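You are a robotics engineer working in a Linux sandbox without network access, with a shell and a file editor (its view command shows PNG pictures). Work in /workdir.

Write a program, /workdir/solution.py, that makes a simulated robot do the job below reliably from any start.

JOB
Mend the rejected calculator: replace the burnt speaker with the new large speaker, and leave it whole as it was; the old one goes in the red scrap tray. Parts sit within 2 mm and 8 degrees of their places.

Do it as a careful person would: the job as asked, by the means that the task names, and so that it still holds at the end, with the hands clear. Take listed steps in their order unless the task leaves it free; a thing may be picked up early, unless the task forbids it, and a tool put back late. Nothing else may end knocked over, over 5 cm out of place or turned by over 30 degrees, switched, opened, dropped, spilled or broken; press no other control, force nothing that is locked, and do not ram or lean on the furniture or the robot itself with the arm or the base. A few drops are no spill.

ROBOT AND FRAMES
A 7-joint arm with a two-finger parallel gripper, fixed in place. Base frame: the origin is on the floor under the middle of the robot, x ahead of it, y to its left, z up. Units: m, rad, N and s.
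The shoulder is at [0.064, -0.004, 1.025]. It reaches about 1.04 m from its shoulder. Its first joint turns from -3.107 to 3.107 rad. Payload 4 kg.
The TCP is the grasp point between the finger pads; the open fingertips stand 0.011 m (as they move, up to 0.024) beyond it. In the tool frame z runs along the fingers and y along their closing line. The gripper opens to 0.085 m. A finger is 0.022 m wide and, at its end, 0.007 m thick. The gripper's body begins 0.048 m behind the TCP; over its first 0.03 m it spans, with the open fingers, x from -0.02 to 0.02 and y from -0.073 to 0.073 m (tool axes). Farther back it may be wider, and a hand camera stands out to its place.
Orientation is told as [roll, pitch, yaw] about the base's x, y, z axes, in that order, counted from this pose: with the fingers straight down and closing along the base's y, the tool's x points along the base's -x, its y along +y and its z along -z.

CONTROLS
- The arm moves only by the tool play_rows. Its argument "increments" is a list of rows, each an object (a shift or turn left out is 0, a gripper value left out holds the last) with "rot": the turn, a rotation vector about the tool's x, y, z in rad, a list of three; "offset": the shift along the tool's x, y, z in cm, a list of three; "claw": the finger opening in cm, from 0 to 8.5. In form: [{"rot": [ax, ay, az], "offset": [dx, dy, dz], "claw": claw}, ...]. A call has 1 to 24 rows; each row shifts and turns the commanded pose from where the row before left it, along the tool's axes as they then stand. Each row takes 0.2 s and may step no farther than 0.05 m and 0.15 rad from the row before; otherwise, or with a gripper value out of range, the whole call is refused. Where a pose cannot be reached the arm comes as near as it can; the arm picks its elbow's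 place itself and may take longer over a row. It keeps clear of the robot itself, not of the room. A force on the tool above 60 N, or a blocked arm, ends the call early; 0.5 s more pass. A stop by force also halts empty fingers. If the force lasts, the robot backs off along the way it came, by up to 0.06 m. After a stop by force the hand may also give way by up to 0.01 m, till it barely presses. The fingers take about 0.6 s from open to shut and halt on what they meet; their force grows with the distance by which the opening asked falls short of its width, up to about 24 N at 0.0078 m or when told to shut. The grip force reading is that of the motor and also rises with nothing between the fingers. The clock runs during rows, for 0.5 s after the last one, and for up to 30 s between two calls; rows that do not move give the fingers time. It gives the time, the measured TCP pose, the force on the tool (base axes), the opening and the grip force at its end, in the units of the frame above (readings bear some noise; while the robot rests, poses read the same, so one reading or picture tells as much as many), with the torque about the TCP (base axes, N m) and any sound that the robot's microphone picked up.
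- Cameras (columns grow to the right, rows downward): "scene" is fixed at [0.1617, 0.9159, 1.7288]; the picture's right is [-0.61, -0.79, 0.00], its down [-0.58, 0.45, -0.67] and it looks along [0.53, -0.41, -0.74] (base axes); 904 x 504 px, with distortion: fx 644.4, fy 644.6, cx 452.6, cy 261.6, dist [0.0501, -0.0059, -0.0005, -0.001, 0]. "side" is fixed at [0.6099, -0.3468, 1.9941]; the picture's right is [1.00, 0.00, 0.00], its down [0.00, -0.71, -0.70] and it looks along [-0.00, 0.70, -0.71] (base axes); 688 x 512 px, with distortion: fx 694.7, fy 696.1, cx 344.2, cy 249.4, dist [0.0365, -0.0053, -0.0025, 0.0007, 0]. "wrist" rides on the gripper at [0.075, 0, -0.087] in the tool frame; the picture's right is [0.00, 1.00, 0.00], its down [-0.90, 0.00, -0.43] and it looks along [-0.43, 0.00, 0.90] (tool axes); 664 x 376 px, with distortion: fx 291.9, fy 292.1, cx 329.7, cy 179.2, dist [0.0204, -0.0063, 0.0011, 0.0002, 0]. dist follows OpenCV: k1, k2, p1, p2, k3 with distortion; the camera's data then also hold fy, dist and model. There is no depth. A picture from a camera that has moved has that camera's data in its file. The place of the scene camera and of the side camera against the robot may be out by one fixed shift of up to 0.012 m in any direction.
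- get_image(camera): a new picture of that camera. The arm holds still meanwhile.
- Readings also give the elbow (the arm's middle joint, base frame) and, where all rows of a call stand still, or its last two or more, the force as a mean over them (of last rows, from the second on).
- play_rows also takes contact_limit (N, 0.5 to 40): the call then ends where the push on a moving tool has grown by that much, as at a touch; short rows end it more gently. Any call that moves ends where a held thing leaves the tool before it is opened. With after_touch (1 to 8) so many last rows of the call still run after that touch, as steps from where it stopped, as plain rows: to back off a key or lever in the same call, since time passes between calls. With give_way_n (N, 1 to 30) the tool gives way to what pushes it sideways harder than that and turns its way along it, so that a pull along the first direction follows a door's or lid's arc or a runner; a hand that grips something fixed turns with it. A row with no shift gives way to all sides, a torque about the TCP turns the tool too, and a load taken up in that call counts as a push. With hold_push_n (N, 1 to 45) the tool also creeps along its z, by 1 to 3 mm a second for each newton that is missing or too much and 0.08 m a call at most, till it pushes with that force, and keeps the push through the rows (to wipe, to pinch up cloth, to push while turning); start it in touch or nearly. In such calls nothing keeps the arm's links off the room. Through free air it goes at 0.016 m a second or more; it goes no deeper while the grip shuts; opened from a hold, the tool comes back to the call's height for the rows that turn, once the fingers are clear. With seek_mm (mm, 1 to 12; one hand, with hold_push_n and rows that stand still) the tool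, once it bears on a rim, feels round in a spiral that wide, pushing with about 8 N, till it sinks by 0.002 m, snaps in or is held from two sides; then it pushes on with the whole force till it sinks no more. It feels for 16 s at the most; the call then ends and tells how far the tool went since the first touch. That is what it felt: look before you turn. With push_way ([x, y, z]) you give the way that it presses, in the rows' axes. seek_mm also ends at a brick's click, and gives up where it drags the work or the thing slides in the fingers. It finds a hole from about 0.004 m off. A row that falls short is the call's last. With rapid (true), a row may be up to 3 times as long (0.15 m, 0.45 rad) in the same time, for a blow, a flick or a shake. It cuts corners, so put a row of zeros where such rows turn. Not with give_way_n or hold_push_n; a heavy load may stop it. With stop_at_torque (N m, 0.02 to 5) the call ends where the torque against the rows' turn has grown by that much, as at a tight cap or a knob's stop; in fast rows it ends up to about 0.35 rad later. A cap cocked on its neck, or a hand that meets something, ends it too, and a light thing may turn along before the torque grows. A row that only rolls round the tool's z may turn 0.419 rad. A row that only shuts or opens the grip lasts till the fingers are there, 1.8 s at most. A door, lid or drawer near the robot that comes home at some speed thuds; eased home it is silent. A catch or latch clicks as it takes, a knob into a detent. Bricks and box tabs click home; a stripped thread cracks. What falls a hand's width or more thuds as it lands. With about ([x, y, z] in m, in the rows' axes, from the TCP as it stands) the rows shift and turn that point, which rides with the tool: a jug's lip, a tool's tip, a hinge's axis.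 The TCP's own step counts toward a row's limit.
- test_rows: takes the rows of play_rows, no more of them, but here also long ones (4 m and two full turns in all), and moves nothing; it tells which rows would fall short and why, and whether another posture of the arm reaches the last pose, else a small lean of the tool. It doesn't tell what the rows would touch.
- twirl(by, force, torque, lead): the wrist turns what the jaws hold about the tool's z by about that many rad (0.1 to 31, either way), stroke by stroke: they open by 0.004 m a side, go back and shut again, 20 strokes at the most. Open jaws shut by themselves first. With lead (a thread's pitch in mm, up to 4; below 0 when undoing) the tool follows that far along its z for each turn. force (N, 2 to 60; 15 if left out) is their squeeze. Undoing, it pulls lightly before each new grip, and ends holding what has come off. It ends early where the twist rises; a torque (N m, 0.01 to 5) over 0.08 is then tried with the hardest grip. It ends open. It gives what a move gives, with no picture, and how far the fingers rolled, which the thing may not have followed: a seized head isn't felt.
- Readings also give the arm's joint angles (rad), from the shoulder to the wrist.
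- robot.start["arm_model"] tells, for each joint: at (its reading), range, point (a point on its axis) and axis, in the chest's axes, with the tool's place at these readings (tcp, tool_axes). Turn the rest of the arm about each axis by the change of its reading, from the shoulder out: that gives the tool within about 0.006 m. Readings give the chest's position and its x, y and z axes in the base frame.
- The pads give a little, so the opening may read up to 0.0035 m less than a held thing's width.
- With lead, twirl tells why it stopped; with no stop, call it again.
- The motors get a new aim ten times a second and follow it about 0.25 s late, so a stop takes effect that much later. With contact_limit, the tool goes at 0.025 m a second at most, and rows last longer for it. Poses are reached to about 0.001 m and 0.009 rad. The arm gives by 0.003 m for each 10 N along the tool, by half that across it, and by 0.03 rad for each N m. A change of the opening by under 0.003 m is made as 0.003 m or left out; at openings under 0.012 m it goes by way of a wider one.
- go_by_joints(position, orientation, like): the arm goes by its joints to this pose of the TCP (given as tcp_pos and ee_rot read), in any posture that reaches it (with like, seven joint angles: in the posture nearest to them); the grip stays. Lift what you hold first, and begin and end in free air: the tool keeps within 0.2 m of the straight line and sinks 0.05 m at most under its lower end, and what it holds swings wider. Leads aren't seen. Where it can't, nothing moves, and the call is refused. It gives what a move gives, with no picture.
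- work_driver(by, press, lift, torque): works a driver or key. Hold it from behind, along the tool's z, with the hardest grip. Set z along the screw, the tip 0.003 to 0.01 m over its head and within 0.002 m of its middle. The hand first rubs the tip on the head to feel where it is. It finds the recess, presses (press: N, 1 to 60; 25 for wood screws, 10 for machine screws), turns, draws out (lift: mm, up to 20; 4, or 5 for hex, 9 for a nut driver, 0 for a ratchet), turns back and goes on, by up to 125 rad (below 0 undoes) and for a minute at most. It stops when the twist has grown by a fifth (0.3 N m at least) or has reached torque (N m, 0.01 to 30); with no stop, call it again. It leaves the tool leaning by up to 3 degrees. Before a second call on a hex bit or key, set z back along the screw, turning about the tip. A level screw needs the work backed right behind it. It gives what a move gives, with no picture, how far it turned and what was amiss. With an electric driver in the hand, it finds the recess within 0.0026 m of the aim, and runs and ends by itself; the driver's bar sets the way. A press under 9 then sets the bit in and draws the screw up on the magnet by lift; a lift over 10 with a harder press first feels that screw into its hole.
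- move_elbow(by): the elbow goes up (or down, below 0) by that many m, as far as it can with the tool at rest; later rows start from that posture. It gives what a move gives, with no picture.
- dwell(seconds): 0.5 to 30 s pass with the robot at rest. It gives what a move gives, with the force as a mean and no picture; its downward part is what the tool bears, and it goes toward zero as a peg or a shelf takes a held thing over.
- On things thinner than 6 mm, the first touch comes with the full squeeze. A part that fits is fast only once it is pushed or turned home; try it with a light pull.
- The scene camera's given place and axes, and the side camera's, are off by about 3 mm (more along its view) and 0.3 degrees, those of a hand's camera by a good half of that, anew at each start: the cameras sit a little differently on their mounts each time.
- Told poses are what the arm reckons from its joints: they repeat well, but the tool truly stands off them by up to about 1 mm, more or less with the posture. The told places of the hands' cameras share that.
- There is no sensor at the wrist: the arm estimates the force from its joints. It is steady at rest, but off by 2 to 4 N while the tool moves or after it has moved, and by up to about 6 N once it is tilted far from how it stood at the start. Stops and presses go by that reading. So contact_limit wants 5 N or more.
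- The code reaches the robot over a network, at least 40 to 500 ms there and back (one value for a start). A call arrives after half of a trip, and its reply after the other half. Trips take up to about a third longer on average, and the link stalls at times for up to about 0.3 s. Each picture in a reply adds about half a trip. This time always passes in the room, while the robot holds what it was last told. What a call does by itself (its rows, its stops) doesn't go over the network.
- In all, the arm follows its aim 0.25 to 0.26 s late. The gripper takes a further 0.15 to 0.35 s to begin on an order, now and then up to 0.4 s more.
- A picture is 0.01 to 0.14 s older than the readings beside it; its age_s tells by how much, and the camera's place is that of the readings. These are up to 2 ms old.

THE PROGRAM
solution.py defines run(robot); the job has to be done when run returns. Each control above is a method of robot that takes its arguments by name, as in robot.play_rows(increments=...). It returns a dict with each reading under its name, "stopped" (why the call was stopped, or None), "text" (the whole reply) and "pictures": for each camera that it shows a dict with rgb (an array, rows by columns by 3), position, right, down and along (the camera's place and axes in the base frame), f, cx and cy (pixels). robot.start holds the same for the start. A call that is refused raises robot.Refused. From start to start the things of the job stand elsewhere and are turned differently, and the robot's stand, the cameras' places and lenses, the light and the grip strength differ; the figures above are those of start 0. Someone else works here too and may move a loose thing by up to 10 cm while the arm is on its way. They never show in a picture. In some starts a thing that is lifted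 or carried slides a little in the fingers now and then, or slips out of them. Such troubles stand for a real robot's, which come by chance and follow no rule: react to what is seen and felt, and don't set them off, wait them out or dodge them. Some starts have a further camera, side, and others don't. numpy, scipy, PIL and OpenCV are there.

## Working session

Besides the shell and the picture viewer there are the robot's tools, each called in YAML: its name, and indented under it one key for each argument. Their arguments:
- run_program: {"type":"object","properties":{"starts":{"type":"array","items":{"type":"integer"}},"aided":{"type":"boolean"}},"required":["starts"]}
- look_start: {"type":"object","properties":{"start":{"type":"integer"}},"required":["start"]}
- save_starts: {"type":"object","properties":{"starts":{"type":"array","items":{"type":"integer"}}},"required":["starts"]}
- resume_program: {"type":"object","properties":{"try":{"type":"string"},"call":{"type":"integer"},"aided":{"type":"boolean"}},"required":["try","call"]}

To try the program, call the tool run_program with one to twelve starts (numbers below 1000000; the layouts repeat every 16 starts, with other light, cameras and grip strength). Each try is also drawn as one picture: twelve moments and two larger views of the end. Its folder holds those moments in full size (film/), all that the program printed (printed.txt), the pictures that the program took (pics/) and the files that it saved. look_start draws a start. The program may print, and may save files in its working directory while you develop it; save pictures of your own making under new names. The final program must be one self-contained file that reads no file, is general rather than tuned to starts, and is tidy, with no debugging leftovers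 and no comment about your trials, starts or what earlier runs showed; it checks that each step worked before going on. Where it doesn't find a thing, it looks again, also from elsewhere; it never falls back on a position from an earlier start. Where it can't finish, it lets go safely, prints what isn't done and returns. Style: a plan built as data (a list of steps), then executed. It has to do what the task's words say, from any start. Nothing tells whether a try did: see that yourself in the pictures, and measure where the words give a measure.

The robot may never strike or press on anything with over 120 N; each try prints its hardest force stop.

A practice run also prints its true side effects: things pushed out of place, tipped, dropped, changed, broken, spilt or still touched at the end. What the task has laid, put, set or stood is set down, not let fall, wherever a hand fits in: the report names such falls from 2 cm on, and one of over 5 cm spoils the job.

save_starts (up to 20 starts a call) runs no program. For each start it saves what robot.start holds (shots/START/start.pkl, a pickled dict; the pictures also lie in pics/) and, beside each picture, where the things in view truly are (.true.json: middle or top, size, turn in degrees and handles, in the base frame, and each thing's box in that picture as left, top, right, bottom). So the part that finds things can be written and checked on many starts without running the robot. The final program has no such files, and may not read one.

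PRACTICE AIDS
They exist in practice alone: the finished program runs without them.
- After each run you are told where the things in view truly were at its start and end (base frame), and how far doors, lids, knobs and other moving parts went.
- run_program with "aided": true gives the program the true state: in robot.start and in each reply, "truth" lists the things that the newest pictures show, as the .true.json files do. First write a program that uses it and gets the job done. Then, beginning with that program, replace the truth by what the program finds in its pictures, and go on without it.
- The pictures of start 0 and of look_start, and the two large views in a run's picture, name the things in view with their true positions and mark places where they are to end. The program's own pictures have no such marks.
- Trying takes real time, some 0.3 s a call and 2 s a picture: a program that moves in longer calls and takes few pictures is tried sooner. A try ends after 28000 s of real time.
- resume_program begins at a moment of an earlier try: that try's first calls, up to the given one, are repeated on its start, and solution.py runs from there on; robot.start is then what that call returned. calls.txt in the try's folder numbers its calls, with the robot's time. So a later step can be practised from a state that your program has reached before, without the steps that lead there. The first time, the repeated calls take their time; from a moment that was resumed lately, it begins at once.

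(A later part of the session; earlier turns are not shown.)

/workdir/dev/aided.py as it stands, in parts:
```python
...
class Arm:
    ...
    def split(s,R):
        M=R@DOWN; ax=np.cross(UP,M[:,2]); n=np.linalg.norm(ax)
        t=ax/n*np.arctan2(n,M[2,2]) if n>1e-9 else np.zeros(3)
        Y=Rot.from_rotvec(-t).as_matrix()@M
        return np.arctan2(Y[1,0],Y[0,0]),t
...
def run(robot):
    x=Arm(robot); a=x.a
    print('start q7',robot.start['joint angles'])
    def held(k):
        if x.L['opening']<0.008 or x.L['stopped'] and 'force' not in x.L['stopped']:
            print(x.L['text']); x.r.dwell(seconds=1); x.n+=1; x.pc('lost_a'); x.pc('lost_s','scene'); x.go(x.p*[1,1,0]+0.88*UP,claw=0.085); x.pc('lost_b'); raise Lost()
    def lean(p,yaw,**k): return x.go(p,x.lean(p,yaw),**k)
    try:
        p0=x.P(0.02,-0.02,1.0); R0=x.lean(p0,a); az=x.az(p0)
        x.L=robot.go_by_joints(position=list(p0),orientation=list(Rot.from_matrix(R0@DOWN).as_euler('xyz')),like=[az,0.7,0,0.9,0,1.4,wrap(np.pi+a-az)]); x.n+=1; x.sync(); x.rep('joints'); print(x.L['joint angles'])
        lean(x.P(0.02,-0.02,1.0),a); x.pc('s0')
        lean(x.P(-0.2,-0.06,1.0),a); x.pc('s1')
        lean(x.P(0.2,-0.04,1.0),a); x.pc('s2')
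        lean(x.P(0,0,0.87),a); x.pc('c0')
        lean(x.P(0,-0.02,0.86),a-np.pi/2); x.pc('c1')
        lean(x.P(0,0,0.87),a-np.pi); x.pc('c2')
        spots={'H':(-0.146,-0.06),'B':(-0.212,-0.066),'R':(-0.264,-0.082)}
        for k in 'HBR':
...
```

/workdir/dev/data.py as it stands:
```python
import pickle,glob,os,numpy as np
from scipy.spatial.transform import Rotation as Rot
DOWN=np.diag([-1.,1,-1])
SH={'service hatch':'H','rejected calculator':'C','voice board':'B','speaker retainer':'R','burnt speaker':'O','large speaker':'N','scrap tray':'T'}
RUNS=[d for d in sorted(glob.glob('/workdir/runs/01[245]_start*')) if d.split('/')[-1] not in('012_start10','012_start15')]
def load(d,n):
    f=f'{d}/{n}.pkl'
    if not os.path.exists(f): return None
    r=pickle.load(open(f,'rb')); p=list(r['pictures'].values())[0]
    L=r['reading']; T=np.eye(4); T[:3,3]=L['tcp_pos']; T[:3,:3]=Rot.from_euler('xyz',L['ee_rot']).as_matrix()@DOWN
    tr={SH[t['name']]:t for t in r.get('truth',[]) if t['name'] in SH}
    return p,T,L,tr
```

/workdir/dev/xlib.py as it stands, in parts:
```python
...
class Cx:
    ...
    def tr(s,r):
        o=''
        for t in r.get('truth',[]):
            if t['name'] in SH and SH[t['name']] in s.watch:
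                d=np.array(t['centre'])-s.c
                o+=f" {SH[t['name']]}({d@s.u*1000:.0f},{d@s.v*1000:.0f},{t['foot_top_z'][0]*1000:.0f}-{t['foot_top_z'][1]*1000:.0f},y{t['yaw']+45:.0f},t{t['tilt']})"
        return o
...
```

View /workdir/pics/z.png

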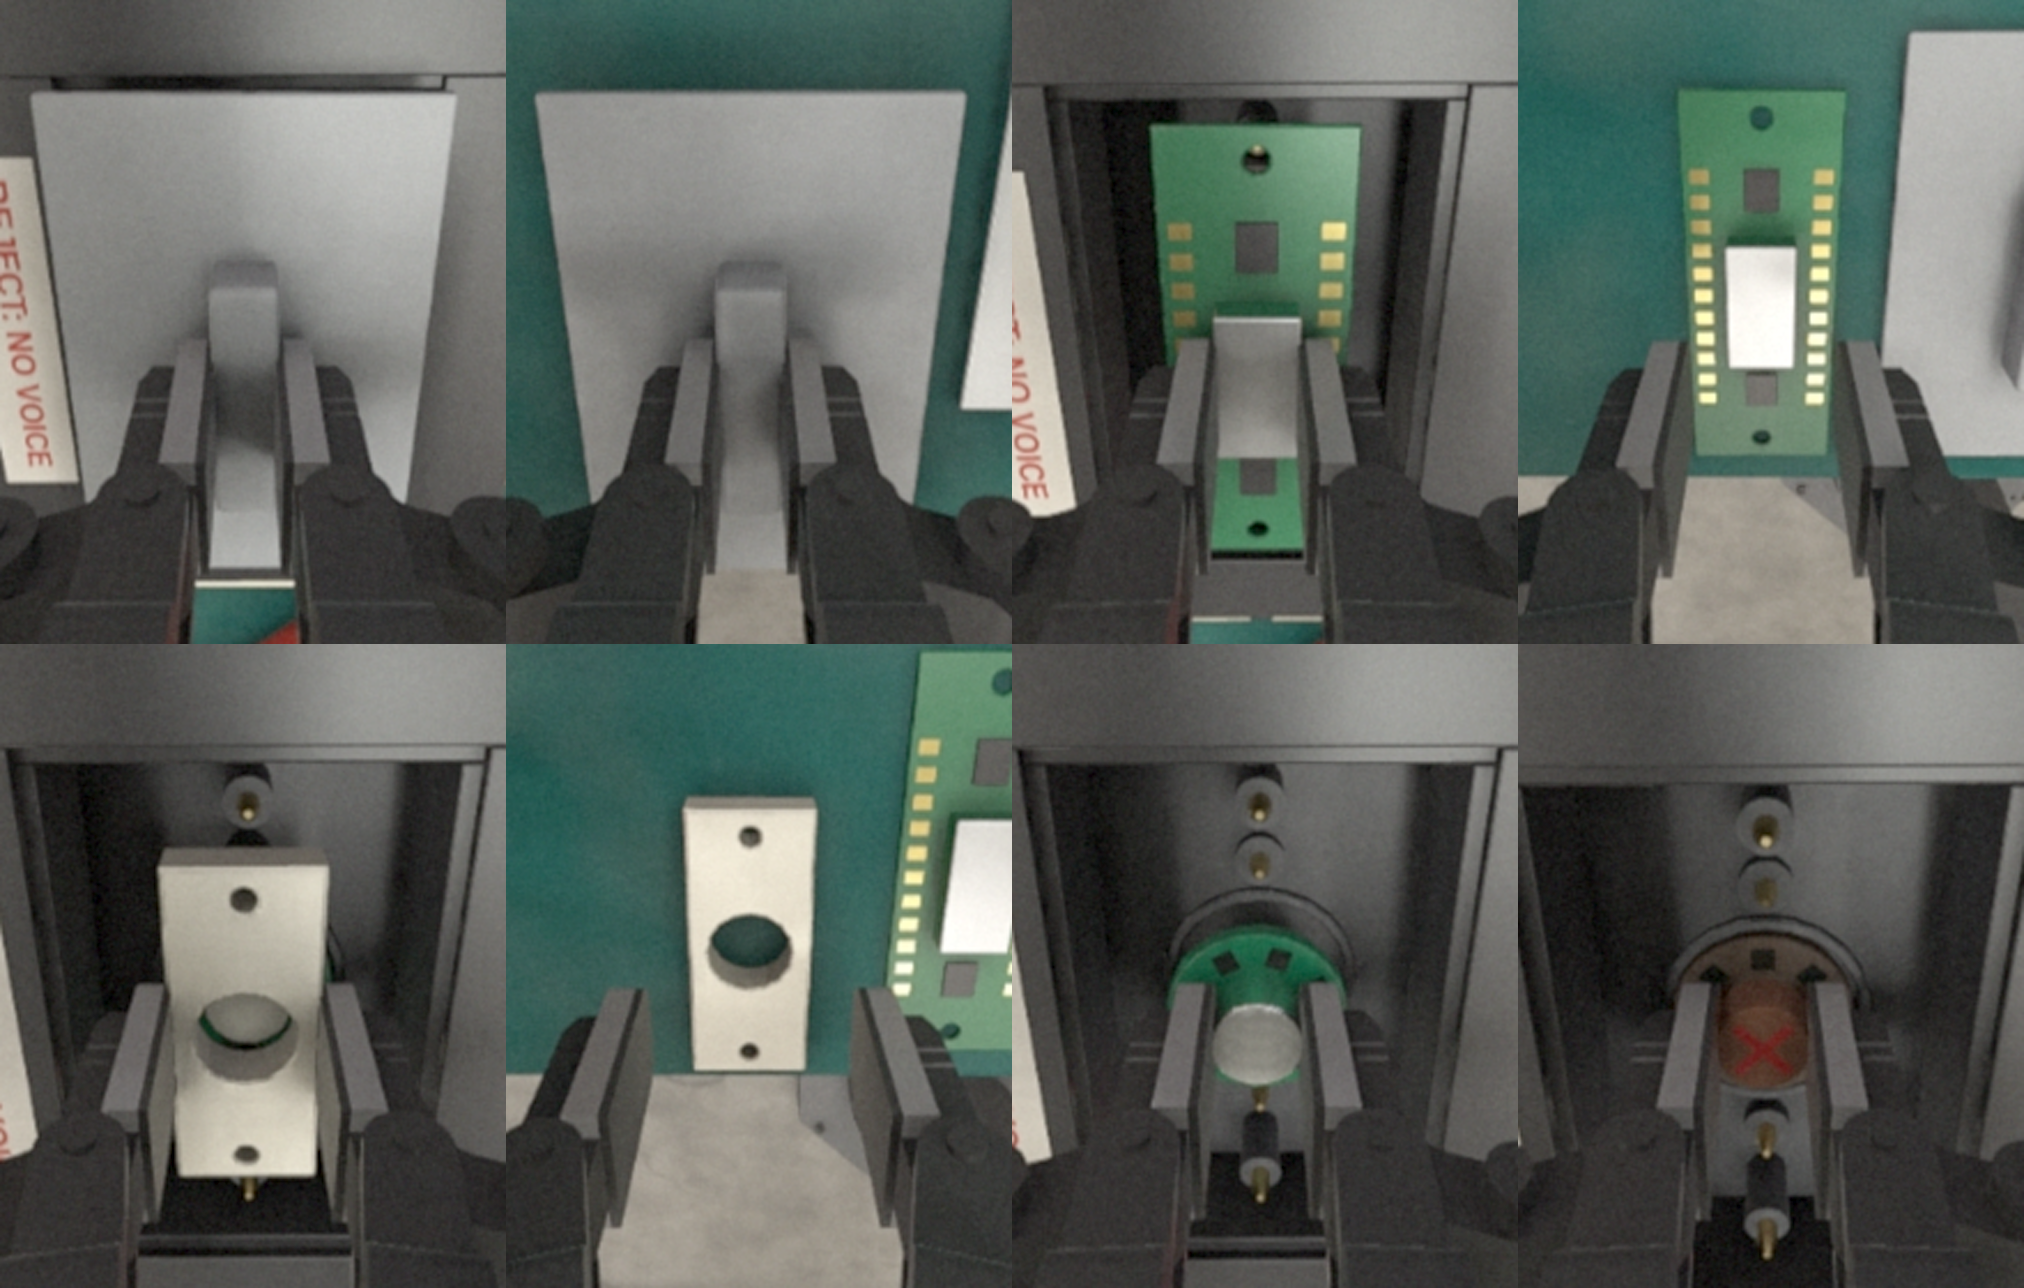

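```bash
cd /workdir && cat > dev/p1_geometry.py <<'E'
"""Replace the burnt speaker of the rejected calculator with the new large one.

Things are found by fitting edge models of them to the pictures. Poses are 4x4 matrices in
the base frame unless a name says otherwise; lengths are in metres, angles in radians.
"""
from dataclasses import dataclass

import cv2
import numpy as np
from scipy.spatial.transform import Rotation

MM = 0.001
DEG = np.pi / 180
UP = np.array([0.0, 0.0, 1.0])
FINGERS_DOWN = np.diag([-1.0, 1.0, -1.0, 1.0])


class Unfinished(Exception):
    """The job cannot go on."""


class Retry(Exception):
    """A part is not where it should be; look for it and take it anew."""


# ---------------------------------------------------------------- poses

def motion(shift=(0, 0, 0), turn=(0, 0, 0)):
    pose = np.eye(4)
    pose[:3, :3] = Rotation.from_rotvec(np.array(turn, float)).as_matrix()
    pose[:3, 3] = shift
    return pose


def upright(position, yaw):
    return motion(position, (0, 0, yaw))


def twisted(pose, twist):
    """The pose shifted and turned along its own axes."""
    return pose @ motion(twist[:3], twist[3:6])


def moved(pose, shift):
    return motion(shift) @ pose


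def at_height(pose, z):
    return moved(pose, (z - pose[2, 3]) * UP)


def carry(pose, points):
    return points @ pose[:3, :3].T + pose[:3, 3]


def yaw_of(pose):
    return np.arctan2(pose[1, 0] - pose[0, 1], pose[0, 0] + pose[1, 1])


def tilt_of(pose):
    return np.arccos(np.clip(pose[2, 2], -1, 1))


def turn_between(a, b):
    return Rotation.from_matrix(b[:3, :3] @ a[:3, :3].T).as_rotvec()


def flat_distance(a, b):
    return np.hypot(*(a[:2, 3] - b[:2, 3]))


def wrapped(angle, period=2 * np.pi):
    return (angle + period / 2) % period - period / 2


E
cat > dev/p3_vision.py <<'E'
# ---------------------------------------------------------------- pictures

@dataclass
class Sighting:
    pose: np.ndarray
    match: float        # share of the visible edges that lie where the model has them
    seen: float         # share of the model's edges that are in view


class View:
    """One picture with its camera; for the hand camera also the tool's pose and opening."""

    def __init__(self, picture, mount=None, opening=0.0):
        self.rgb = cv2.GaussianBlur(picture["rgb"].astype(np.float32), (0, 0), 0.7)
        self.focal = np.array([picture["f"], picture.get("fy", picture["f"])])
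        self.centre = np.array([picture["cx"], picture["cy"]])
        self.distortion = picture.get("dist", (0, 0, 0, 0, 0))
        self.camera = camera_pose(picture)
        self.hand = None
        if mount is not None:
            self.hand = self.camera @ np.linalg.inv(mount)
            self.opening = opening

    def pixels(self, local):
        """Pixels of points given in the camera's axes."""
        k1, k2, p1, p2, k3 = self.distortion
        depth = np.maximum(local[..., 2], 1e-4)
        x, y = (np.clip(local[..., i] / depth, -1.6, 1.6) for i in (0, 1))
        r2 = x * x + y * y
        gain = 1 + r2 * (k1 + r2 * (k2 + r2 * k3))
        bent = np.stack([x * gain + 2 * p1 * x * y + p2 * (r2 + 2 * x * x),
                         y * gain + 2 * p2 * x * y + p1 * (r2 + 2 * y * y)], -1)
        return bent * self.focal + self.centre

    def shows(self, local, pixels):
        """Which points lie within the picture and not behind the gripper."""
        size = np.array(self.rgb.shape[1::-1])
        shown = (local[..., 2] > 0.02) & np.all((pixels > 3) & (pixels < size - 4), axis=-1)
        if self.hand is not None:
            to_tool = np.linalg.inv(self.hand) @ self.camera
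            shown &= ~behind_gripper(to_tool[:3, 3], carry(to_tool, local), self.opening)
        return shown

    def colours(self, pixels):
        flat = pixels.reshape(len(pixels), -1, 2).astype(np.float32)
        found = cv2.remap(self.rgb, flat, None, cv2.INTER_LINEAR, borderMode=cv2.BORDER_REPLICATE)
        return found.reshape(pixels.shape[:-1] + (3,))

    def sample(self, points):
        """The colours at points of the base frame, and which of them are in view."""
        local = carry(np.linalg.inv(self.camera), points)
        pixels = self.pixels(local)
        return self.colours(pixels), self.shows(local, pixels)

    def edges(self, model, placing, reach):
        """Search across each model edge, `reach` pixels to either side, for the picture's edge.

        Returns which samples are in view, and for each the edge's pixel, normal and strength."""
        local = carry(placing, model.points)
        pixels = self.pixels(local)
        tangent = self.pixels(carry(placing, model.points + 0.2 * MM * model.tangents)) - pixels
        inward = self.pixels(carry(placing, model.points + 0.2 * MM * model.inward)) - pixels
        tangent /= np.linalg.norm(tangent, axis=1, keepdims=True) + 1e-9
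        normal = tangent[:, ::-1] * (1, -1)
        normal *= np.sign(np.sum(normal * inward, axis=1, keepdims=True))
        shown = self.shows(local, pixels) & model.faces(np.linalg.inv(placing)[:3, 3])

        steps = np.arange(-reach - 1, reach + 1.01, 0.5)
        grid = (pixels[:, None, None] + steps[None, :, None, None] * normal[:, None, None]
                + np.array([-1.0, 0, 1])[None, None, :, None] * tangent[:, None, None])
        profile = np.einsum("nsc,nc->ns", self.colours(grid).mean(axis=2), model.channels)
        slope, steps = profile[:, 2:] - profile[:, :-2], steps[1:-1]
        left, mid, right = slope[:, :-2], slope[:, 1:-1], slope[:, 2:]
        peaks = np.where((mid >= left) & (mid > right), np.maximum(mid, 0), 0)
        best = np.argmax(peaks * np.exp(-0.5 * (steps[1:-1] / reach) ** 2), axis=1)
        left, mid, right, peak = (a[np.arange(len(best)), best] for a in (left, mid, right, peaks))
        offset = steps[1:-1][best] + 0.25 * (right - left) / np.maximum(2 * mid - left - right, 1e-6)
        strength = shown * peak ** 2 / (peak ** 2 + FAINT_EDGE ** 2)
        return shown, pixels + np.where(peak > 0, offset, 0)[:, None] * normal, normal, strength


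def camera_pose(picture):
    pose = motion(picture["position"])
    axes = np.array([picture["right"], picture["down"], picture["along"]]).T
    pose[:3, :3] = Rotation.from_matrix(axes).as_matrix()
    return pose


def behind_gripper(eye, points, opening):
    """Which points (tool frame) the fingers, their links or the palm hide from the eye."""
    hidden = np.zeros(points.shape[:-1], bool)
    for x, near, far, inner, outer in GRIPPER_SHAPE:
        with np.errstate(divide="ignore", invalid="ignore"):
            share = (x - eye[0]) / (points[..., 0] - eye[0])
            y = np.abs(eye[1] + share * (points[..., 1] - eye[1])) - opening / 2
            z = eye[2] + share * (points[..., 2] - eye[2])
        hidden |= (share > 0) & (share < 1.02) & (z > near) & (z < far) & (y > inner) & (y < outer)
    return hidden


def adjust(model, views, placing, spread, reaches):
    """Find the parameters for which placing(parameters, view) lays the model on its edges.

    `spread` tells how far each parameter is likely to be from zero."""
    spread = np.array(spread, float)
    values = np.zeros(len(spread))
    for reach in reaches:
        found = [view.edges(model, placing(values, view), reach) for view in views]
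        strength = np.concatenate([edges[3] for edges in found])

        def gaps(trial):
            return np.concatenate([
                np.sum((view.pixels(carry(placing(trial, view), model.points)) - pixels) * normal, axis=1)
                for view, (_, pixels, normal, _) in zip(views, found)])

        gap = gaps(values)
        slopes = np.stack([(gaps(values + step) - gap) / 1e-5 for step in 1e-5 * np.eye(len(values))], 1)
        step = np.zeros(len(values))
        for width in (reach, reach / 2, reach / 3, reach / 3):
            weight = strength / (1 + ((gap + slopes @ step) / width) ** 2) ** 2
            step = -np.linalg.solve(slopes.T * weight @ slopes + np.diag(spread ** -2),
                                    slopes.T * weight @ gap + values * spread ** -2)
        values += step
    shown = np.concatenate([edges[0] for edges in found])
    match = np.sum(strength * (np.abs(gaps(values)) < 1.0)) / max(shown.sum(), 1)
    return values, match, shown.mean()


def fit(model, views, guess, spread, reaches=(6, 4, 3, 2, 2)):
    """Refine a guessed pose against the views."""
    def placing(twist, view):
        return np.linalg.inv(view.camera) @ twisted(guess, twist)

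    twist, match, seen = adjust(model, views, placing, spread, reaches)
    return Sighting(twisted(guess, twist), match, seen)


E
cat > dev/p2_models.py <<'E'
# ---------------------------------------------------------------- what the things look like

# Colour channels in which the inside of an outline is brighter than its outside.
LIGHT = np.array([1, 1, 1]) / 3
DARK = -LIGHT
GREEN = np.array([0, 1.0, -1])
RED = np.array([1.0, -1, 0])
GOLD = np.array([0.7, 0, -0.2])
FAINT_EDGE = 3.0        # grey levels per pixel

# Plates that stand in for the gripper's outline (tool frame): x, z from, z to, and y from and
# to, counted outwards from a finger's pad.
GRIPPER_SHAPE = np.array([
    (12, -18, 25, -1, 9), (0, -18, 25, -1, 9), (-12, -18, 25, -1, 9),
    (8, -18, 10, 0, 19), (0, -18, 10, 0, 19),
    (14, -70, -8, -2, 28), (14, -70, -18, -2, 80), (20, -200, -50, -80, 80)]) * MM


def box(length, width, z, channel, centre=(0, 0), step=2.5, rim=0.0):
    """Edge samples round a level rectangle (mm): rows of point, inward, channel and facing."""
    rows = []
    for inward, half, side in (((1, 0), length / 2, width), ((-1, 0), length / 2, width),
                               ((0, 1), width / 2, length), ((0, -1), width / 2, length)):
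        inward = np.array(inward)
        count = max(1, round((side - 2 * rim) / step))
        for along in ((np.arange(count) + 0.5) / count - 0.5) * (side - 2 * rim):
            point = centre - half * inward + along * inward[::-1]
            rows.append([*point, z, *inward, 0, *channel, 0, 0, 1])
    return np.array(rows, float)


def ring(diameter, z, channel, centre=(0, 0), step=2.0):
    angles = np.linspace(0, 2 * np.pi, max(8, round(np.pi * diameter / step)), endpoint=False)
    outward = np.stack([np.cos(angles), np.sin(angles)], 1)
    return np.array([[*(centre + diameter / 2 * out), z, *-out, 0, *channel, 0, 0, 1] for out in outward])


class Model:
    def __init__(self, *outlines):
        rows = np.concatenate(outlines)
        self.points, self.inward, self.channels, self.facing = np.split(rows, 4, axis=1)
        self.points = self.points * MM
        self.tangents = np.cross(UP, self.inward)

    def faces(self, eye):
        return np.sum((eye - self.points) * self.facing, axis=1) > 0


E
cat > dev/lib.py <<'E'
import glob,sys
sys.path.insert(0,'/workdir/dev')
for f in sorted(glob.glob('/workdir/dev/p[0-9]_*.py')): exec(compile(open(f).read(),f,'exec'))
from data import *
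np.set_printoptions(precision=2,suppress=True,linewidth=200)
_s=pickle.load(open('/workdir/shots/1/start.pkl','rb'))
_T=motion(_s['tcp_pos']); _T[:3,:3]=Rot.from_euler('xyz',_s['ee_rot']).as_matrix()@DOWN
MOUNT=np.linalg.inv(_T)@camera_pose(_s['pictures']['wrist'])
def view(d,n,err=np.eye(4)):
    r=load(d,n)
    if r is None: return None,None
    p,T,L,tr=r; v=View(p,MOUNT,L['opening']); v.camera=v.camera@err; v.raw=p['rgb']; return v,tr
def tpose(t,top=False): return upright([*t['centre'][:2],t['foot_top_z'][1 if top else 0]],np.radians(t['yaw']))
def topdown(v,T,z,ur,vr,res):
    U,V=np.meshgrid(np.arange(ur[0],ur[1]+res/2,res),np.arange(vr[1],vr[0]-res/2,-res))
    c,ok=v.sample(carry(T,np.stack([U,V,U*0+z],-1)*MM)); return c,ok
def draw(v,items,sc=2,mask=False):
    im=cv2.resize(v.raw[:,:,::-1],None,fx=sc,fy=sc,interpolation=cv2.INTER_CUBIC); im=(255*(im/255.)**0.75).astype(np.uint8)
    if mask:
        U,V=np.meshgrid(np.arange(im.shape[1]),np.arange(im.shape[0])); px=(np.stack([U,V],-1)+0.5)/sc-0.5
        loc=np.concatenate([(px-v.centre)/v.focal,np.ones(U.shape+(1,))],-1)*0.3
        m=v.shows(loc,px).astype(np.uint8); im[cv2.morphologyEx(m,cv2.MORPH_GRADIENT,np.ones((2,2)))>0]=(255,0,255)
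    for model,T in items:
        pl=np.linalg.inv(v.camera)@T; px=v.pixels(carry(pl,model.points)); sh,e,n,st=v.edges(model,pl,2)
        for a,s,b,w in zip(px,sh,e,st):
            if s: cv2.circle(im,tuple(np.round(((a+0.5)*sc-0.5)*16).astype(int)),20,(0,255,255) if w>0.5 and np.linalg.norm(a-b)<1 else (0,0,255),-1,cv2.LINE_AA,4)
    return im
def sheet(ims,cols,name='z'):
    ims=list(ims); h=max(i.shape[0] for i in ims); w=max(i.shape[1] for i in ims)
    ims=[np.pad(i,((0,h-i.shape[0]),(0,w-i.shape[1]),(0,0))) for i in ims]
    while len(ims)%cols: ims.append(ims[0]*0)
    cv2.imwrite(f'/workdir/pics/{name}.png',np.vstack([np.hstack(ims[i:i+cols]) for i in range(0,len(ims),cols)]))
E
cat > dev/t1.py <<'E'
from lib import *
print(MOUNT*1000)
M=Model(box(150,125,0,DARK,step=4),box(109,71,0,LIGHT,step=4))
cal={}
for d in RUNS:
    vs=[view(d,n) for n in('c0','c1','c2')]; G=tpose(vs[0][1]['C'],True); vs=[v for v,_ in vs]
    pl=lambda x,v: np.linalg.inv(twisted(v.camera,x[6:]))@twisted(G,x)
    x,m,s=adjust(M,vs,pl,[.01,.01,.01,.003,.003,.05,.002,.002,.002,.003,.003,.003],(10,8,6,4,3,2,2))
    print(d[-11:],x[:3]*1000,x[3:6]/DEG,x[6:9]*1000,x[9:]/DEG,round(m,2),round(s,2))
    cal[d]=(twisted(G,x),motion(x[6:9],x[9:]))
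pickle.dump(cal,open('/workdir/dev/cal.pkl','wb'))
d=RUNS[8]; C,err=cal[d]
sheet([draw(view(d,n,err)[0],[(M,C)] if n[0]=='c' else [],1.5,True) for n in('c0','c1','R6','H7')],2)
E
cd dev && time python3 t1.py
```

```text
[[   0.01 -902.73 -430.21   74.7 ]
 [1000.      0.3    -0.62   -0.1 ]
 [   0.69 -430.21  902.73  -87.1 ]
 [   0.      0.      0.   1000.  ]]
/012_start1 [ 0.34 -0.08 -3.13] [-0.05 -0.01  0.19] [-0.78 -2.54 -1.37] [-0.03  0.07  0.02] 0.84 0.94
012_start11 [ 0.47 -0.09 -3.18] [ 0.1  -0.07  0.18] [-1.08 -1.7  -0.87] [-0.17 -0.06 -0.09] 0.84 0.94
012_start12 [ 0.39 -0.86 -4.78] [-0.02  0.    0.14] [-0.4   0.52  0.09] [-0.04 -0.06 -0.07] 0.8 0.95
/012_start7 [ 0.3   0.12 -0.18] [-0.08 -0.1  -0.03] [-1.15  2.05  0.91] [-0.14 -0.11  0.12] 0.84 0.94
014_start10 [ 0.17 -0.26 -6.34] [ 0.09 -0.05  0.06] [ 0.4  -1.69 -0.95] [ 0.09  0.04 -0.09] 0.81 0.95
014_start15 [ 0.34 -0.38 -4.36] [-0.07 -0.05  0.05] [-0.02 -0.67 -0.24] [-0.17  0.03 -0.16] 0.85 0.95
/014_start2 [ 0.13 -0.46  1.24] [-0.05  0.02 -0.01] [ 1.03 -0.35 -0.16] [-0.1   0.02 -0.06] 0.84 0.93
/014_start3 [0.76 0.96 3.07] [ 0.09 -0.03 -0.16] [0.75 0.18 0.14] [ 0.   -0.1   0.08] 0.85 0.92
/014_start4 [ 0.14 -0.38 -1.94] [-0.05 -0.01  0.17] [ 0.53 -0.68 -0.44] [ 0.09  0.03 -0.04] 0.82 0.94
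/014_start8 [-1.68 -0.25 -1.15] [-0.01  0.03  0.04] [0.06 0.96 0.47] [ 0.08 -0.07 -0.04] 0.82 0.94
015_start13 [ 0.33  0.01 -2.46] [ 0.   -0.1  -0.16] [-1.48 -0.67 -0.49] [ 0.08 -0.01  0.01] 0.82 0.94
015_start14 [ 1.34 -1.09 -0.14] [-0.07 -0.05 -0.03] [-0.13 -0.04  0.03] [-0.05 -0.02  0.05] 0.86 0.93
015_start16 [-0.95 -0.92 -2.76] [-0.11  0.05  0.17] [0.25 0.82 0.43] [-0.23  0.06 -0.12] 0.85 0.95
015_start17 [-0.19 -0.27 -3.  ] [-0.01  0.13  0.13] [-2.32 -0.22 -0.17] [ 0.03  0.   -0.13] 0.84 0.94
015_start27 [-0.83  0.2  -1.53] [0.04 0.06 0.26] [0.75 0.74 0.66] [-0.02  0.03 -0.15] 0.81 0.94
/015_start5 [ 0.19 -0.15 -2.76] [-0.03  0.02  0.42] [-1.77  0.14  0.08] [-0.07  0.02 -0.3 ] 0.83 0.94
/015_start6 [-0.43  0.62 -2.84] [-0.01 -0.01  0.03] [ 0.61 -1.41 -0.85] [-0.04  0.02  0.11] 0.84 0.94
/015_start9 [ 0.3  -0.86 -2.9 ] [-0.09  0.09 -0.13] [1.35 0.29 0.03] [-0.22 -0.04 -0.03] 0.84 0.95
real	0m1.834s
user	0m1.722s
sys	0m0.200s
```

View /workdir/pics/z.png

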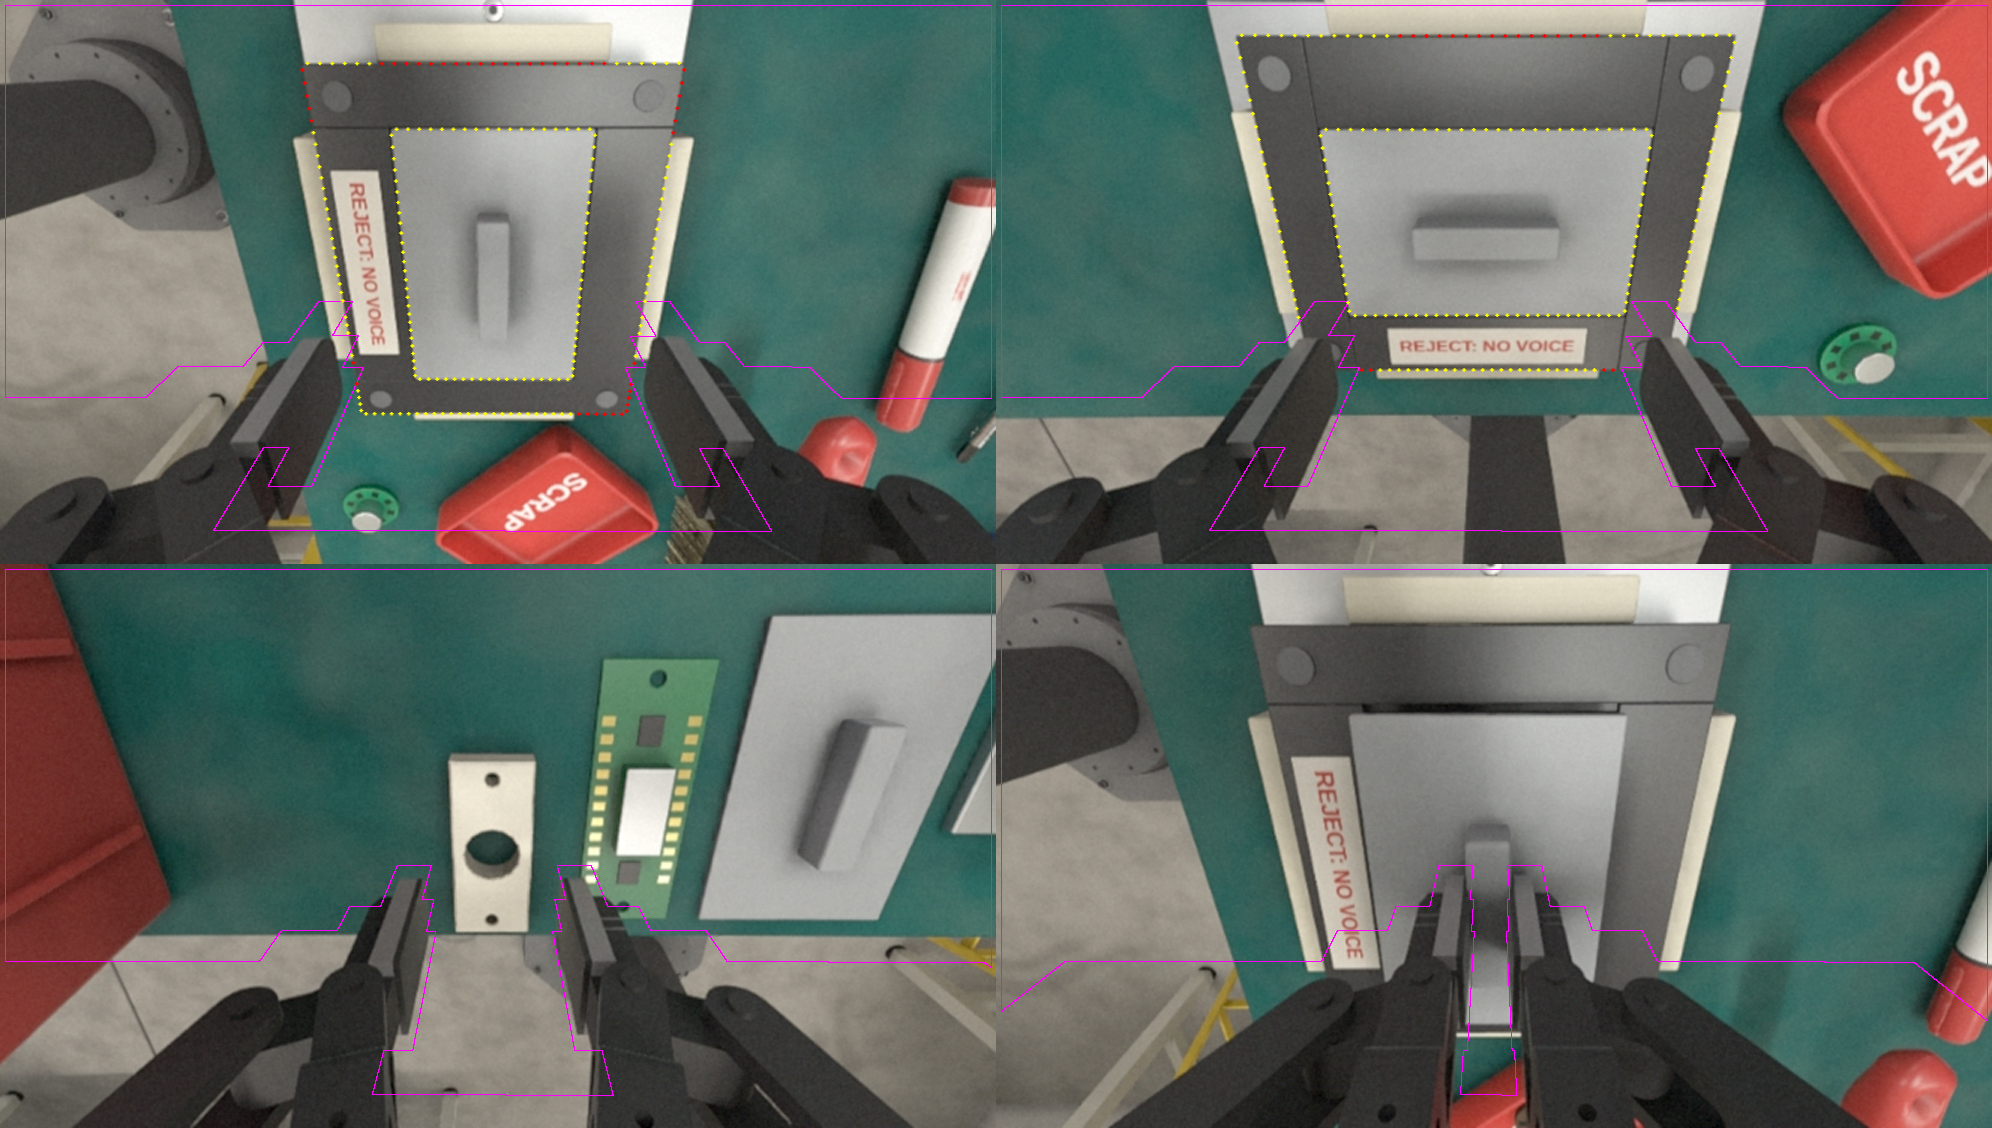

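```bash
cd /workdir/dev && cat > t2.py <<'E'
from lib import *
cal=pickle.load(open('cal.pkl','rb'))
d=RUNS[8]; C,err=cal[d]
print(C)
def tile(n,z,ur,vr,res=0.125,T=None):
    v,tr=view(d,n,err); v.rgb=v.raw.astype(np.float32)
    c,ok=topdown(v,C,z,ur,vr,res); im=(255*(np.clip(c[:,:,::-1],0,255)/255)**0.7).astype(np.uint8).copy()
    for u in range(-80,81,10):
        if ur[0]<=u<=ur[1]: x=int((u-ur[0])/res); cv2.line(im,(x,0),(x,12),(0,255,255)); cv2.putText(im,str(u),(x-10,26),0,0.4,(0,255,255))
    for w in range(-80,81,10):
        if vr[0]<=w<=vr[1]: y=int((vr[1]-w)/res); cv2.line(im,(0,y),(12,y),(0,255,255)); cv2.putText(im,str(w),(14,y+4),0,0.4,(0,255,255))
    return im
sheet([tile('c1',0,(-80,80),(-68,68),1/6),tile('O0',0,(-80,80),(-68,68),1/6),tile('B0',-11.5,(-55,55),(-25,25)),tile('R0',-16,(-55,55),(-25,25)),tile('O0',-26,(-55,55),(-25,25)),tile('N4',-26,(-55,55),(-25,25))],2)
E
python3 t2.py
```

```text
[[ 0.71  0.7   0.    0.46]
 [-0.7   0.71  0.    0.52]
 [ 0.   -0.    1.    0.8 ]
 [ 0.    0.    0.    1.  ]]
```

View /workdir/pics/z.png

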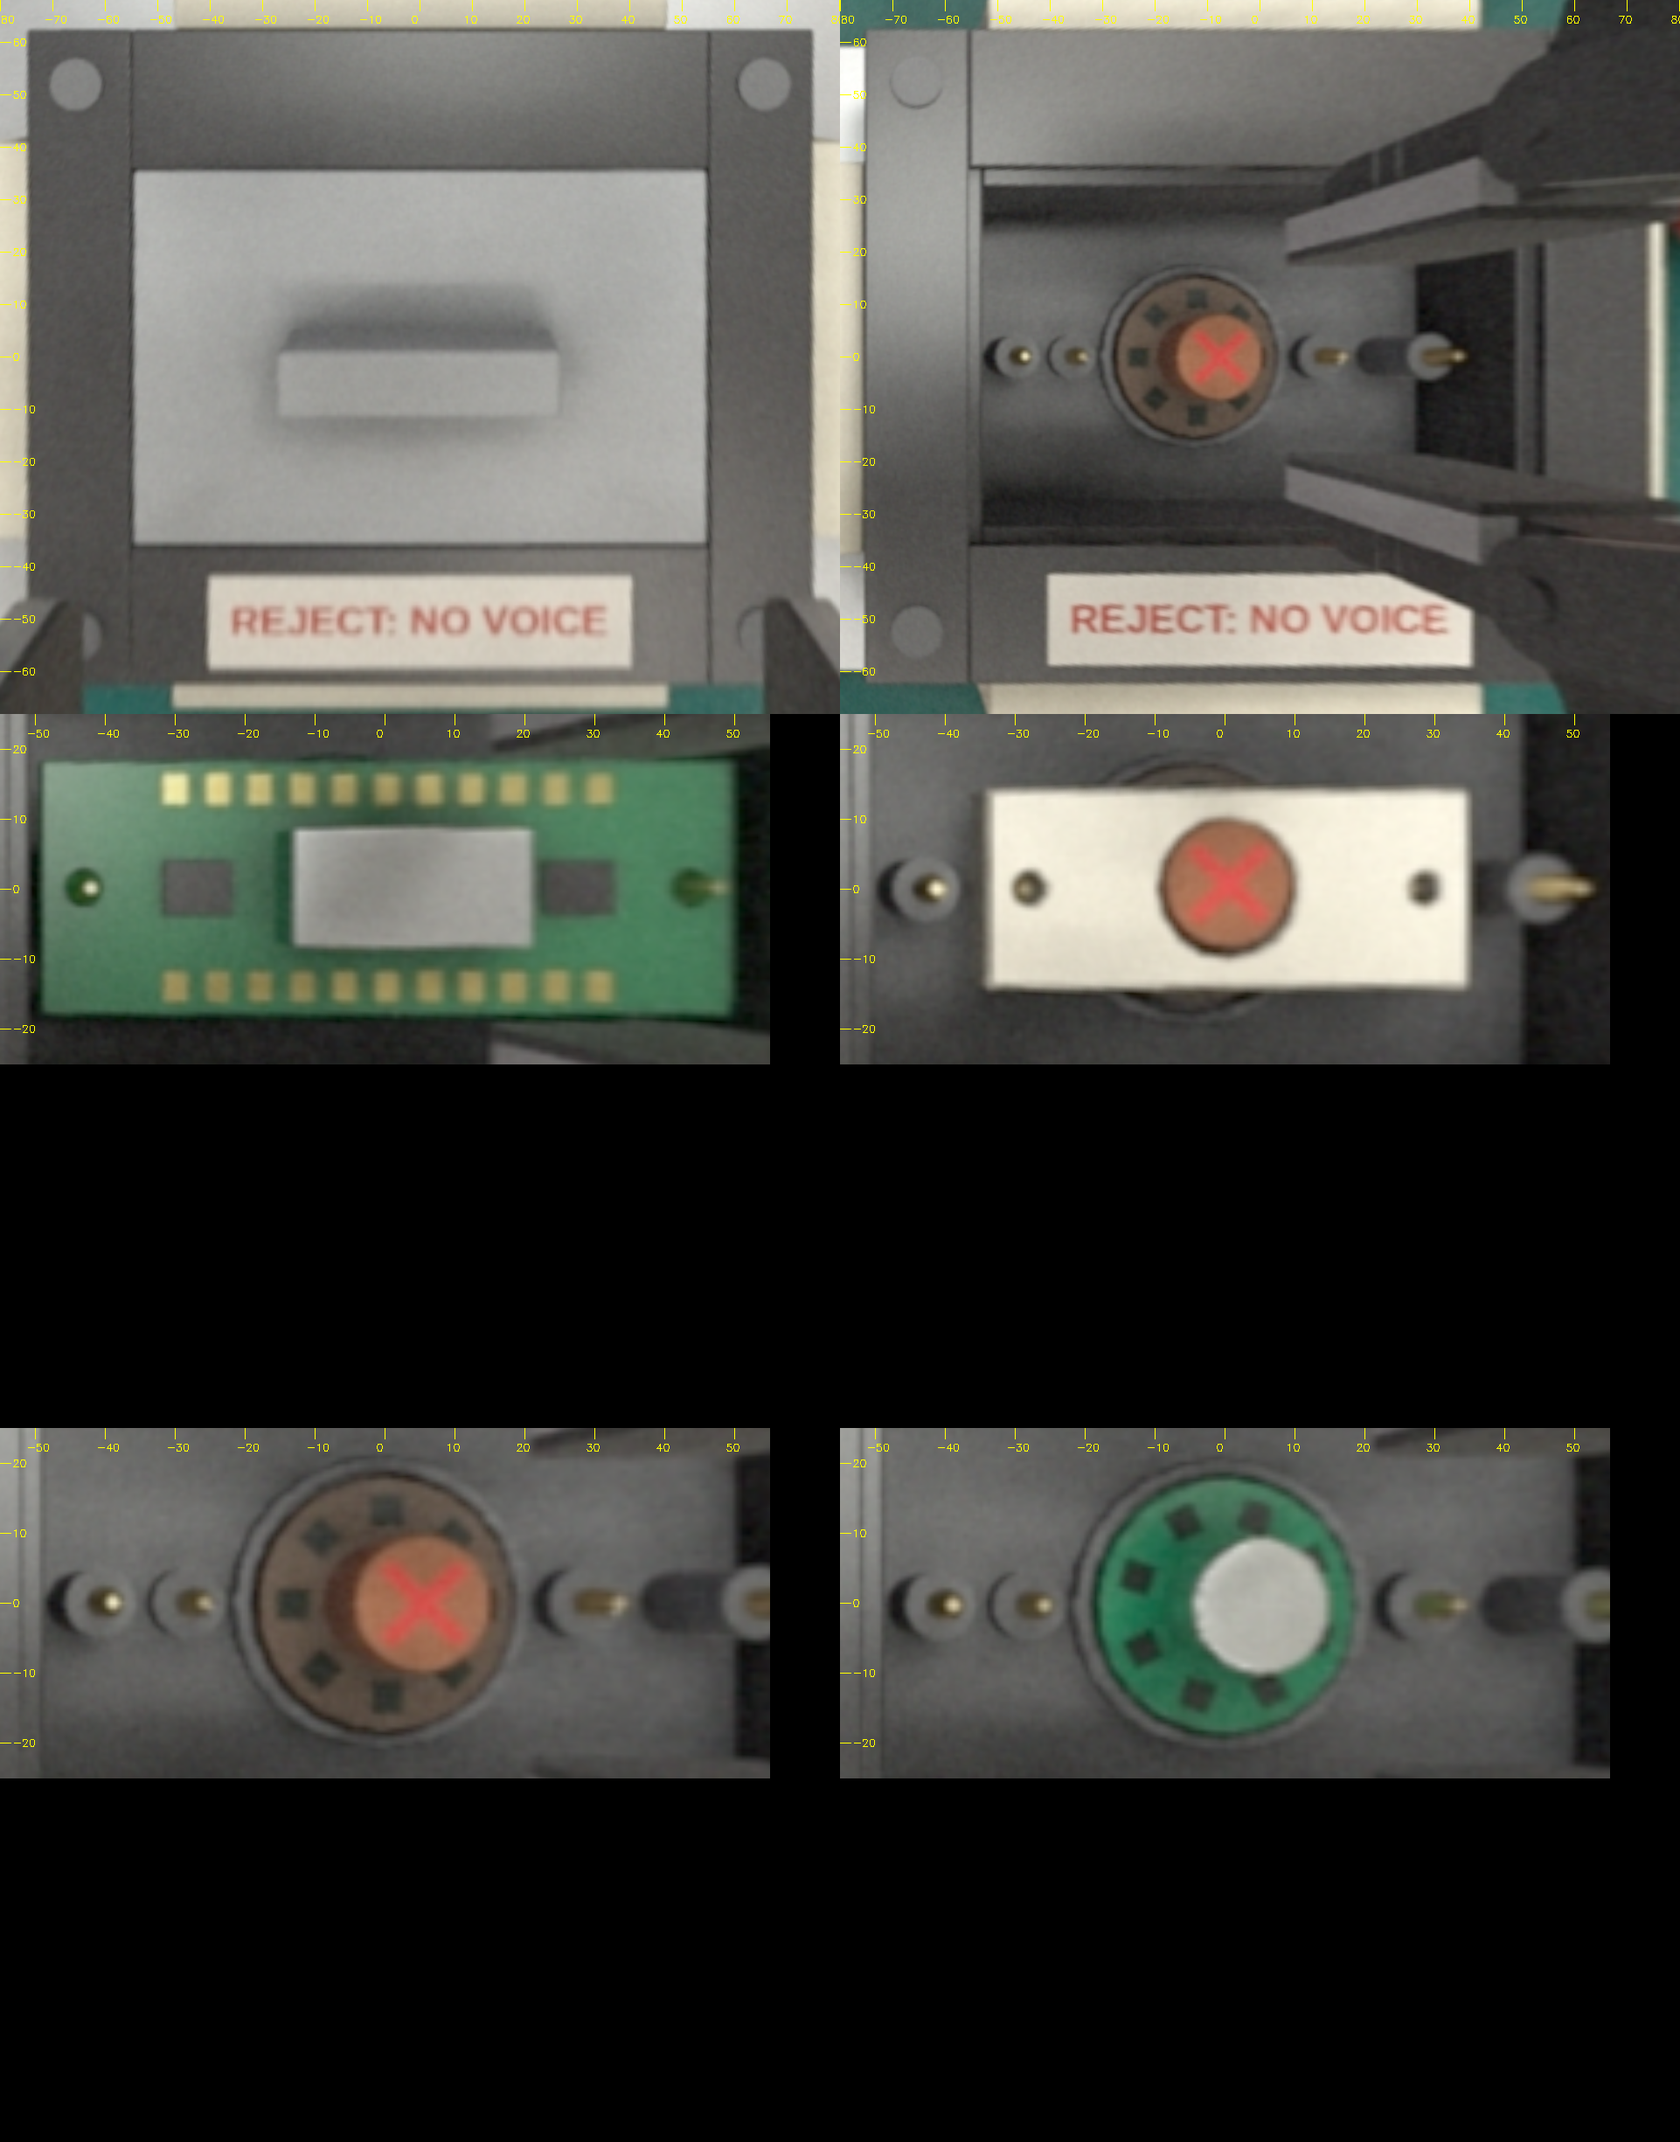

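```bash
cd /workdir/dev && cat > t3.py <<'E'
from lib import *
import sys
g=float(sys.argv[1])
M=Model(box(150,125,0,DARK,step=4),box(109,71,0,LIGHT,step=4))
def lin(v):
    if g!=1: v.rgb=cv2.GaussianBlur(255*(v.raw.astype(np.float32)/255)**g,(0,0),0.7)
    return v
rows=[]
for d in RUNS:
    vs=[view(d,n) for n in('c0','c1','c2')]; G=tpose(vs[0][1]['C'],True); vs=[lin(v) for v,_ in vs]
    pl=lambda x,v: np.linalg.inv(twisted(v.camera,x[6:]))@twisted(G,x)
    x,m,s=adjust(M,vs,pl,[.01,.01,.01,.003,.003,.05,.002,.002,.002,.003,.003,.003],(10,8,6,4,3,2,2))
    C=twisted(G,x); err=motion(x[6:9],x[9:]); row=[x[2]*1000]
    for n in('s0','c0','c1','H0','H1'):
        v=lin(view(d,n,err)[0])
        T=fit(M,[v],C,[.003,.003,1e-5,1e-5,1e-5,.02]).pose
        out=[]
        for mod in (Model(box(80,17,0,LIGHT,(0,-50.5),rim=2)),Model(box(109,71,0,LIGHT,rim=2)),Model(box(150,125,0,DARK,rim=30))):
            P=np.linalg.inv(v.camera)@T
            sh,e,nn,st=v.edges(mod,P,2.5); px=v.pixels(carry(P,mod.points)); sc=np.sum((v.pixels(carry(P,mod.points+MM*mod.inward))-px)*nn,1)
            off=-np.sum((e-px)*nn,1)/sc
            out.append(sum(np.median(off[(st>.5)&(mod.inward[:,1]==k)]) for k in(1,-1)))
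        row+=out
    rows.append(row)
rows=np.array(rows); print('z',rows[:,0].mean(),rows[:,0].std()); print(np.nanmean(rows[:,1:],0).reshape(-1,3).T); print(np.nanstd(rows[:,1:],0).reshape(-1,3).T)
E
python3 t3.py 1 2>/dev/null; python3 t3.py 2.2 2>/dev/null
```

```text
z -2.1758209514284568 2.135410247427668
[[ 0.52  0.4   0.47  0.37  0.35]
 [-0.51 -0.13 -0.11 -0.08 -0.02]
 [ 0.03  0.02  0.45  0.1   0.11]]
[[0.16 0.12 0.15 0.1  0.08]
 [0.13 0.11 0.1  0.1  0.1 ]
 [0.08 0.15 0.14 0.14 0.14]]
z -2.0675827682508956 2.1304610518839904
[[ 0.07  0.08  0.15  0.09  0.11]
 [-0.79 -0.43 -0.34 -0.36 -0.29]
 [ 0.27  0.15  0.61  0.2   0.17]]
[[0.08 0.06 0.13 0.03 0.04]
 [0.07 0.09 0.13 0.08 0.08]
 [0.09 0.14 0.15 0.15 0.13]]
```

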